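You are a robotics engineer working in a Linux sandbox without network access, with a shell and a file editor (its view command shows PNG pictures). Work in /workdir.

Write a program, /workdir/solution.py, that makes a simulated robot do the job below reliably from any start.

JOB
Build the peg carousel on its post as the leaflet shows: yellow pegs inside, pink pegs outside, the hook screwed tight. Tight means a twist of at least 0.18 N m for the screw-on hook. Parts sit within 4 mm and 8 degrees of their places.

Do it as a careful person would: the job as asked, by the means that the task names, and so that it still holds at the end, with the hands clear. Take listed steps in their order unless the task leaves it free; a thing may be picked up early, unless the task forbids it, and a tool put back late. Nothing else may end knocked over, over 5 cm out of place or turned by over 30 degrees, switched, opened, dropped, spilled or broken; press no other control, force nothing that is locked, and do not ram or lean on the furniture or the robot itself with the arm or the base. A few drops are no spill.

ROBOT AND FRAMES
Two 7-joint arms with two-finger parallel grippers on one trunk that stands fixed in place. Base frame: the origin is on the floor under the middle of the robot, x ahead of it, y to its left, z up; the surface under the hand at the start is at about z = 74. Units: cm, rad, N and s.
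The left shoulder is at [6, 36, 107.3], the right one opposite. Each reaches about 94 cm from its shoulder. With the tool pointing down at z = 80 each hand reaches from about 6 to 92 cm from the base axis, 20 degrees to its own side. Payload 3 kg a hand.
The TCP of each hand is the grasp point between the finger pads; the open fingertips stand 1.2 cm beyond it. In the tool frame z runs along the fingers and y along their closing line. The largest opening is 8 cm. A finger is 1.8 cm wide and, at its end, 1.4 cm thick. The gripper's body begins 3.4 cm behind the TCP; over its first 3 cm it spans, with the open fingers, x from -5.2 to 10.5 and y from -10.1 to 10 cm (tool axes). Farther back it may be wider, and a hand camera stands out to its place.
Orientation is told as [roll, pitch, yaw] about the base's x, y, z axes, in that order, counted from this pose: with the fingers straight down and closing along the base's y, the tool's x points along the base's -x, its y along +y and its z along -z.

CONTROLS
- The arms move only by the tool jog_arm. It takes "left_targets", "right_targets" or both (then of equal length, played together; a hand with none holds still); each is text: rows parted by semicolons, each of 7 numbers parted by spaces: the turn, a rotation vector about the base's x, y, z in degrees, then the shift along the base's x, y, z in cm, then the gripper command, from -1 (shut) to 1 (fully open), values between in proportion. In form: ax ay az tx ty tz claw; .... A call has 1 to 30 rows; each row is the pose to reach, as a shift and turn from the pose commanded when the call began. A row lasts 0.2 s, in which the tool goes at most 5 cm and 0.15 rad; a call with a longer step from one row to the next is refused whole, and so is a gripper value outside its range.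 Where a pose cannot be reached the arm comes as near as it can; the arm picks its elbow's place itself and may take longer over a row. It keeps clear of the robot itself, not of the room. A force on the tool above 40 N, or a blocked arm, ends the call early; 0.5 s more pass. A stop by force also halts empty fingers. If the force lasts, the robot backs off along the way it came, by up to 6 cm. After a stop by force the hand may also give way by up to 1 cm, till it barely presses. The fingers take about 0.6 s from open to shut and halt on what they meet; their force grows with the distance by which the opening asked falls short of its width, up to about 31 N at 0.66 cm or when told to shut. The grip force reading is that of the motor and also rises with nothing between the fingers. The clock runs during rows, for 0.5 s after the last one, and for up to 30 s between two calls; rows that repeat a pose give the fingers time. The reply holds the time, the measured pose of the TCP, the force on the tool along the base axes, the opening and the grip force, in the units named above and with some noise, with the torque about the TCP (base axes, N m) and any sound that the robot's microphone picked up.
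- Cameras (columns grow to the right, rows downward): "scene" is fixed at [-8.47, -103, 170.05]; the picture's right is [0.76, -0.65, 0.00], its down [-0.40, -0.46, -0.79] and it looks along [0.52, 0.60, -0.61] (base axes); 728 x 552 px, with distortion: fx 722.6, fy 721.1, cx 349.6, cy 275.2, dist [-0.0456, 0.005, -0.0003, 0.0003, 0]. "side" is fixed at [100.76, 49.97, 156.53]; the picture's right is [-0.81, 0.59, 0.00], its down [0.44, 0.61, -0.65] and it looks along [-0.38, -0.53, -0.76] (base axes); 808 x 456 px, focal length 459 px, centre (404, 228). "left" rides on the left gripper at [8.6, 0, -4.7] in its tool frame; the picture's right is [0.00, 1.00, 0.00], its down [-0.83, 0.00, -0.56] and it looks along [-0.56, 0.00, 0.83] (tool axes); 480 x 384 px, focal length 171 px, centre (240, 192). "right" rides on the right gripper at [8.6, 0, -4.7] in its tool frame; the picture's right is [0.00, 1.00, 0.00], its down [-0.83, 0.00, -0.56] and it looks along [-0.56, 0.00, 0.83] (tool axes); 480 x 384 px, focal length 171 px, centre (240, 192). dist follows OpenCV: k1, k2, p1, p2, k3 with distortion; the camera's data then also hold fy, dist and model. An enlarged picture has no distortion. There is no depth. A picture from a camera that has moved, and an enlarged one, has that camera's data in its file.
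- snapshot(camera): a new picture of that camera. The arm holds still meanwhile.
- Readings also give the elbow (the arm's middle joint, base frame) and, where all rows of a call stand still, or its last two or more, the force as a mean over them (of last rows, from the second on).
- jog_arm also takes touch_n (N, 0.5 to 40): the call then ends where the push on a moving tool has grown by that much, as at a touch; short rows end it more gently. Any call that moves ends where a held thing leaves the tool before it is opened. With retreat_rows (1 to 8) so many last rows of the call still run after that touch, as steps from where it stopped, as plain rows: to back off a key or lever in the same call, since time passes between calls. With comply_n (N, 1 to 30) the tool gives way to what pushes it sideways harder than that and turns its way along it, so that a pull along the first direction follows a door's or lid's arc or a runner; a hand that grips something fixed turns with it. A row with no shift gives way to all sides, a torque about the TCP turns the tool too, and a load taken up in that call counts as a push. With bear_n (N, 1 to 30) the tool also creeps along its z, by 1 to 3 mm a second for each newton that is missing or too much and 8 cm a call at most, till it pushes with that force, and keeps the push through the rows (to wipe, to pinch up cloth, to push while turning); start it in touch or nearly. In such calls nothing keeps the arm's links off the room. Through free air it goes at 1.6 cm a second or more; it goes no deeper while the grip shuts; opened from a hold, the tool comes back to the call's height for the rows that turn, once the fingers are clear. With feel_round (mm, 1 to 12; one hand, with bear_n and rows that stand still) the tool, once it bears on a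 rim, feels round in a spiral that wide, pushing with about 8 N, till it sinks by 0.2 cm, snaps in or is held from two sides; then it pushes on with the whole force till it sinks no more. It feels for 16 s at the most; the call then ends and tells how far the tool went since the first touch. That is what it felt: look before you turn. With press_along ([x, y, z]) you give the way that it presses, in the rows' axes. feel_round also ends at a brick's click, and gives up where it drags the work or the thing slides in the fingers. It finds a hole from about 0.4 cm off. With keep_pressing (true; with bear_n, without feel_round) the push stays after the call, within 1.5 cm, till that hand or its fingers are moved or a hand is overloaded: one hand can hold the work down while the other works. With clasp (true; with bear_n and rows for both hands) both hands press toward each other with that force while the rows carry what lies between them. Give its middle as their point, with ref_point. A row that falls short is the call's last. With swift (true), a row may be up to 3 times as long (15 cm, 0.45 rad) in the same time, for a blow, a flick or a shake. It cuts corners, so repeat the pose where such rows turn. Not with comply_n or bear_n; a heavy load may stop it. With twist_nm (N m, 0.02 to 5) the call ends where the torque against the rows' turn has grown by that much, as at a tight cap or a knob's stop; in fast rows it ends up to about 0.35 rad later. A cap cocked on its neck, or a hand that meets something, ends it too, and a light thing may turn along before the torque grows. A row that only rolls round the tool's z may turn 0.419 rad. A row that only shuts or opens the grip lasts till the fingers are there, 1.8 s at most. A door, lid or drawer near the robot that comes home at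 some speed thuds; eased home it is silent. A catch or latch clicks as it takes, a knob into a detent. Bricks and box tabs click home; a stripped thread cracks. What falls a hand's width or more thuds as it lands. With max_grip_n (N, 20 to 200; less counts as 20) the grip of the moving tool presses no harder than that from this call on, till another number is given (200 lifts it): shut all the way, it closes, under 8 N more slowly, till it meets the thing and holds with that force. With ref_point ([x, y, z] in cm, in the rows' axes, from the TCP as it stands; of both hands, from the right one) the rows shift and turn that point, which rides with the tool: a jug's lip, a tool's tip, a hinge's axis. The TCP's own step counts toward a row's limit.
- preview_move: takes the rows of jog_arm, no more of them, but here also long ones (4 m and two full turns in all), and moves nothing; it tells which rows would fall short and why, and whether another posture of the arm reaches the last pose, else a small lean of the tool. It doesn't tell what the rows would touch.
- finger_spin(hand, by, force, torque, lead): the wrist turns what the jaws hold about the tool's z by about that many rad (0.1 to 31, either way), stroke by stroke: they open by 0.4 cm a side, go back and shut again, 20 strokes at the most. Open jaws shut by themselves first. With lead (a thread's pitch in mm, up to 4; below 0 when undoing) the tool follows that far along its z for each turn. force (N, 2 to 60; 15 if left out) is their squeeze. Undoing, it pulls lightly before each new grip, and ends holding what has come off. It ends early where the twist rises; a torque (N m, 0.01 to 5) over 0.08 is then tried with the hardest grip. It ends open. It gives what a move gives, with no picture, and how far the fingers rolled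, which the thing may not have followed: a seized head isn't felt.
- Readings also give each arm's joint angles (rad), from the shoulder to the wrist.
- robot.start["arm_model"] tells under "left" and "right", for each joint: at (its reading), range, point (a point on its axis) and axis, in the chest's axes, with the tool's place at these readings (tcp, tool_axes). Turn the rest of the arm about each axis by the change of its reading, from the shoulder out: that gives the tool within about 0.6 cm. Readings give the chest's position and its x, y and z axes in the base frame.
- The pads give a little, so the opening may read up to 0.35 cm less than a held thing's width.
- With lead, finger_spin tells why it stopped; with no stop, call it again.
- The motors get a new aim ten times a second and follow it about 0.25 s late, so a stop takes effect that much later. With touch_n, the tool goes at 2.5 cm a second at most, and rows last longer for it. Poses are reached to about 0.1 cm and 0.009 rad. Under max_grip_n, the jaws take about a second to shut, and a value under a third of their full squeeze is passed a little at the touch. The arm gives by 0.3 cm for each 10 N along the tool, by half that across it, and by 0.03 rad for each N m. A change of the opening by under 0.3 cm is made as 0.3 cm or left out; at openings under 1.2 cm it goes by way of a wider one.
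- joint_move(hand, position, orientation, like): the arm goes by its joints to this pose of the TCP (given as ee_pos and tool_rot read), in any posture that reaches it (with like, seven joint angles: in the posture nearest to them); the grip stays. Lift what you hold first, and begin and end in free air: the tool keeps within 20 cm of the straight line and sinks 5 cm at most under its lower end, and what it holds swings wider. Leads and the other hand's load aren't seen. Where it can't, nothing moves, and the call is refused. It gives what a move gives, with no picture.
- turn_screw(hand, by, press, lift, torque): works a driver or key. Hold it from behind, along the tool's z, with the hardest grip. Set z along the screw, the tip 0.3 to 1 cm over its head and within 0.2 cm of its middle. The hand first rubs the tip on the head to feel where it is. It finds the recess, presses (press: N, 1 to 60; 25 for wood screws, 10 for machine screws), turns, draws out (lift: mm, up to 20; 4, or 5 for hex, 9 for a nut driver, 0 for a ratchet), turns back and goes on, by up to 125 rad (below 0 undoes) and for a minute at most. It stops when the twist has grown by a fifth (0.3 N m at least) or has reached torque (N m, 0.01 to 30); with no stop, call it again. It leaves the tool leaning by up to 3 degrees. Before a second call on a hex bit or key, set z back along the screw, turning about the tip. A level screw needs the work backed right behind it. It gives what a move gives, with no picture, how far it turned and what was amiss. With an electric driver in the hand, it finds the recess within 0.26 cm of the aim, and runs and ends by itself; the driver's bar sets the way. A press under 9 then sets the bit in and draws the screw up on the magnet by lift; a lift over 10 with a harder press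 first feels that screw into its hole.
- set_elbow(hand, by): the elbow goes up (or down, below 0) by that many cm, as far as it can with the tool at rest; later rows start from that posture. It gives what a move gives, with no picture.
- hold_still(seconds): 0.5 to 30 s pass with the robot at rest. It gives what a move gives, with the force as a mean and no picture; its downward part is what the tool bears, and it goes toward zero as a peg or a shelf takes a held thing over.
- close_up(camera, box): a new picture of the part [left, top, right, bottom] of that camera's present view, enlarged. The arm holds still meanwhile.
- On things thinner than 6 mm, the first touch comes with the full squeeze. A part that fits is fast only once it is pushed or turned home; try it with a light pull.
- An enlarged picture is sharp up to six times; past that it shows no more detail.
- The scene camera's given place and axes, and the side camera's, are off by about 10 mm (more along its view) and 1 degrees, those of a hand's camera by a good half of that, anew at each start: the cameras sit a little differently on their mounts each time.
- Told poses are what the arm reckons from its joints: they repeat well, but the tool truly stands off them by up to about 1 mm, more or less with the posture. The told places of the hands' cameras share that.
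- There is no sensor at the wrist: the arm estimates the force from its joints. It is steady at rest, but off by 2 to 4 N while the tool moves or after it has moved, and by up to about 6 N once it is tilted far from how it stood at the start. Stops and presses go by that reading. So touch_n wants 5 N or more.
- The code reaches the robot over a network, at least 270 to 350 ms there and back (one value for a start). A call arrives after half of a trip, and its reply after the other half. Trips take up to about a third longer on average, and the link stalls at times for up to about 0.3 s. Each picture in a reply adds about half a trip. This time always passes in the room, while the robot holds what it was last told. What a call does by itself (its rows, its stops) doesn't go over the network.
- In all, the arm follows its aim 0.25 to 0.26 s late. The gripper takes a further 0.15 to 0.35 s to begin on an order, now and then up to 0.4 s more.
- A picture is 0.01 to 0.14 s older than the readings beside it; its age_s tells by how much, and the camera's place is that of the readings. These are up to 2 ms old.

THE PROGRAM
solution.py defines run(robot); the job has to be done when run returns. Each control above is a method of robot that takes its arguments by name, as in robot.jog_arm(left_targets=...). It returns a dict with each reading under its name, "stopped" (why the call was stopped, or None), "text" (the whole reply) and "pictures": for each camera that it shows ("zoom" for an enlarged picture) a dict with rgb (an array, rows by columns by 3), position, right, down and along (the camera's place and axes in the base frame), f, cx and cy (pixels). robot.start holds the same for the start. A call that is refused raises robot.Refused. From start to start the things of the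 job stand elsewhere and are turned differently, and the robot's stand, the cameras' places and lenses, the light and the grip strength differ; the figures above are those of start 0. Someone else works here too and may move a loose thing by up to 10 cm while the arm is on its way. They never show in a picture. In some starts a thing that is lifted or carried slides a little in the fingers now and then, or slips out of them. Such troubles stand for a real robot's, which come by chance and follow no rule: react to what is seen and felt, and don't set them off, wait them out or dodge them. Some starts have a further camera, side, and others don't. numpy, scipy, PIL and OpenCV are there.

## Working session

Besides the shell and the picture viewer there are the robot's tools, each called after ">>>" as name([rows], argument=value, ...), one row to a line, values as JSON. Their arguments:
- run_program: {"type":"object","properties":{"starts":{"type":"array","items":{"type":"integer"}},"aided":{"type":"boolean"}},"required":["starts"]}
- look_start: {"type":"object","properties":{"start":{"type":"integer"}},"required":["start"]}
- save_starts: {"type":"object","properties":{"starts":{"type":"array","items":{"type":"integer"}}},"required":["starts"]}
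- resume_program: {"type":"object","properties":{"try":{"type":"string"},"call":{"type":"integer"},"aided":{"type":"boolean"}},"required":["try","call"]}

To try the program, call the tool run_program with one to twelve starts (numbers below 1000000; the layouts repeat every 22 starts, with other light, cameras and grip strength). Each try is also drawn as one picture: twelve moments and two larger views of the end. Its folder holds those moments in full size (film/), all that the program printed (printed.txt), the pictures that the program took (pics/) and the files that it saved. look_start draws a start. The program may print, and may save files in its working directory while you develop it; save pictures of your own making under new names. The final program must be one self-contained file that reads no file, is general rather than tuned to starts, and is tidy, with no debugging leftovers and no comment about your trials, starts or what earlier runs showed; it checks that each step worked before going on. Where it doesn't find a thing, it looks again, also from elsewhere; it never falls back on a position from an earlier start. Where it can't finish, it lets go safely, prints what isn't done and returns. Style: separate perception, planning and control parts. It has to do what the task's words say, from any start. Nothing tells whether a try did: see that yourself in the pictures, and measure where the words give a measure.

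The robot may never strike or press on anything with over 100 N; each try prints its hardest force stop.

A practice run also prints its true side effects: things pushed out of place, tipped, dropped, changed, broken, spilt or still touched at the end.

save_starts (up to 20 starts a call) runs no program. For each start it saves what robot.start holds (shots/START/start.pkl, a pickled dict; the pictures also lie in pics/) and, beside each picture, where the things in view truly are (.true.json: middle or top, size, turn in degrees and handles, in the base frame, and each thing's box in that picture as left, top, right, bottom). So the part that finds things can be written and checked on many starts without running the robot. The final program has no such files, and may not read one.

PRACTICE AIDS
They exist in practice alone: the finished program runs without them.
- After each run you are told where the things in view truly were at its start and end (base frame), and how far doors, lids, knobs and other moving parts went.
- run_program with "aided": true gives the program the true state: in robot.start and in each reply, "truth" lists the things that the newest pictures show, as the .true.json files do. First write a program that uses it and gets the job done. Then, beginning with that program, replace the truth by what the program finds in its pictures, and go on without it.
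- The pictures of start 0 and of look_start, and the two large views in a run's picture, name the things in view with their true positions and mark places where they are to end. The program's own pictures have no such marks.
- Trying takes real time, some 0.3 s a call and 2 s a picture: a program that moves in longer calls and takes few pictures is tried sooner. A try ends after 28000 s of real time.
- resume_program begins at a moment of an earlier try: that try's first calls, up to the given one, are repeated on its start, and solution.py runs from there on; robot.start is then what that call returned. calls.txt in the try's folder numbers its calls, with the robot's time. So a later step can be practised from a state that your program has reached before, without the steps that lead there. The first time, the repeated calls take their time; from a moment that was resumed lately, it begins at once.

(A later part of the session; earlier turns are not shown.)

View /tmp/m.png

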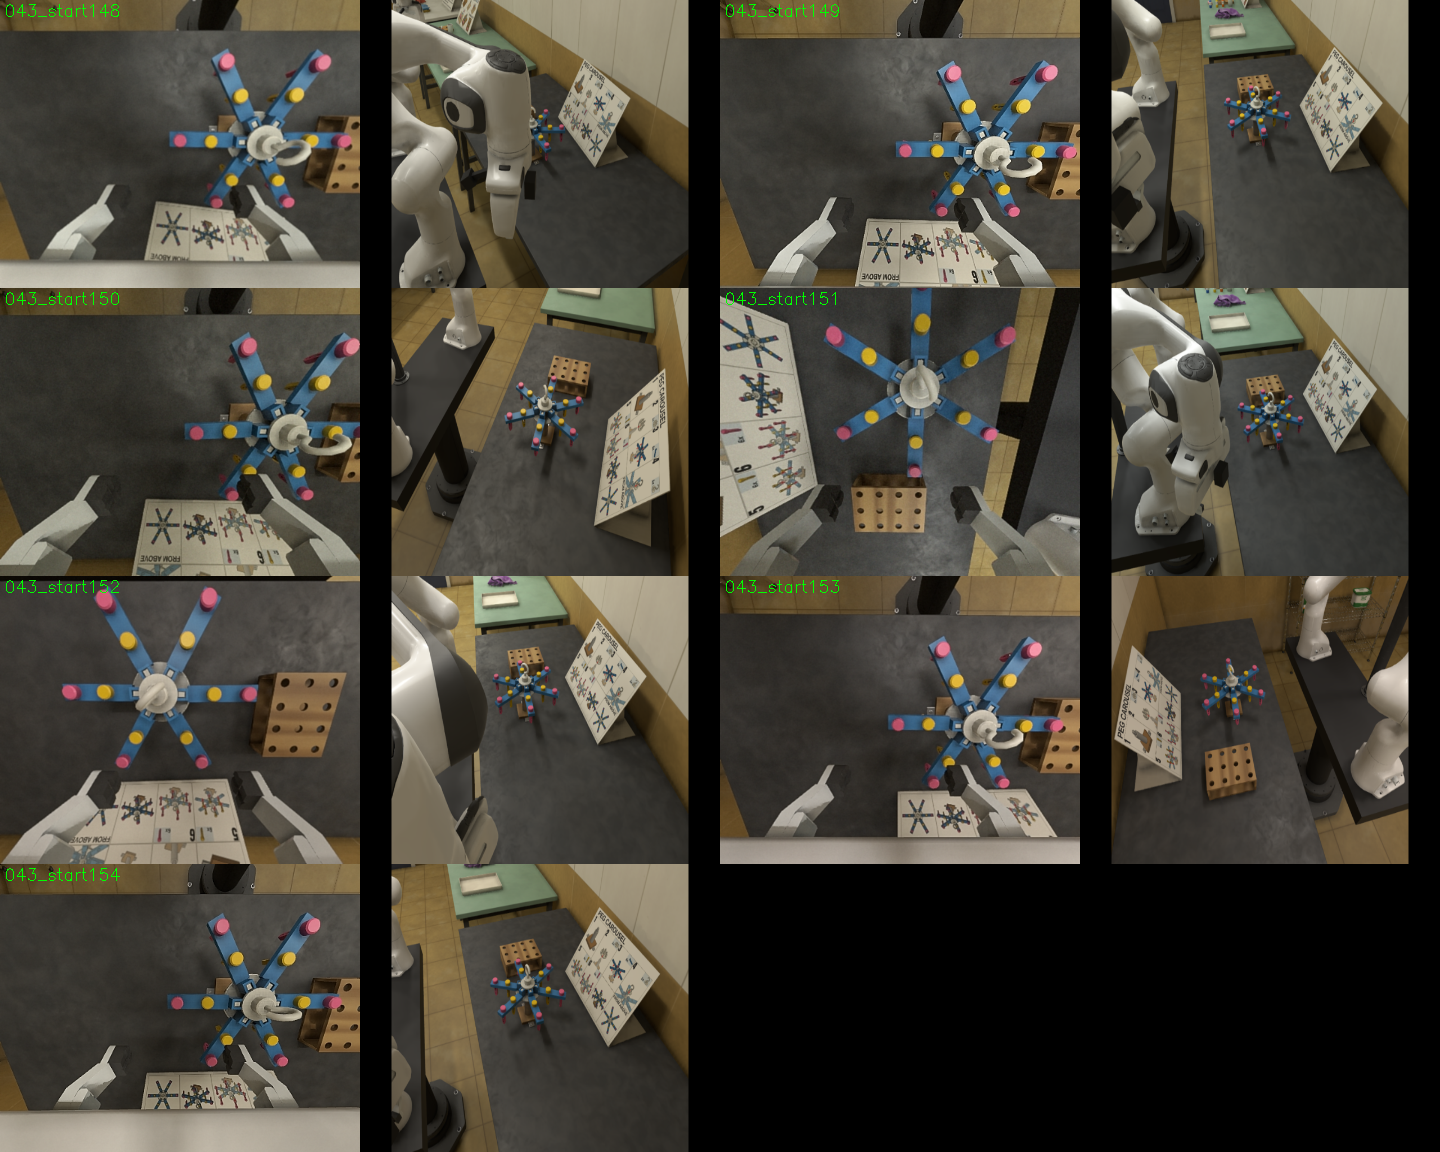

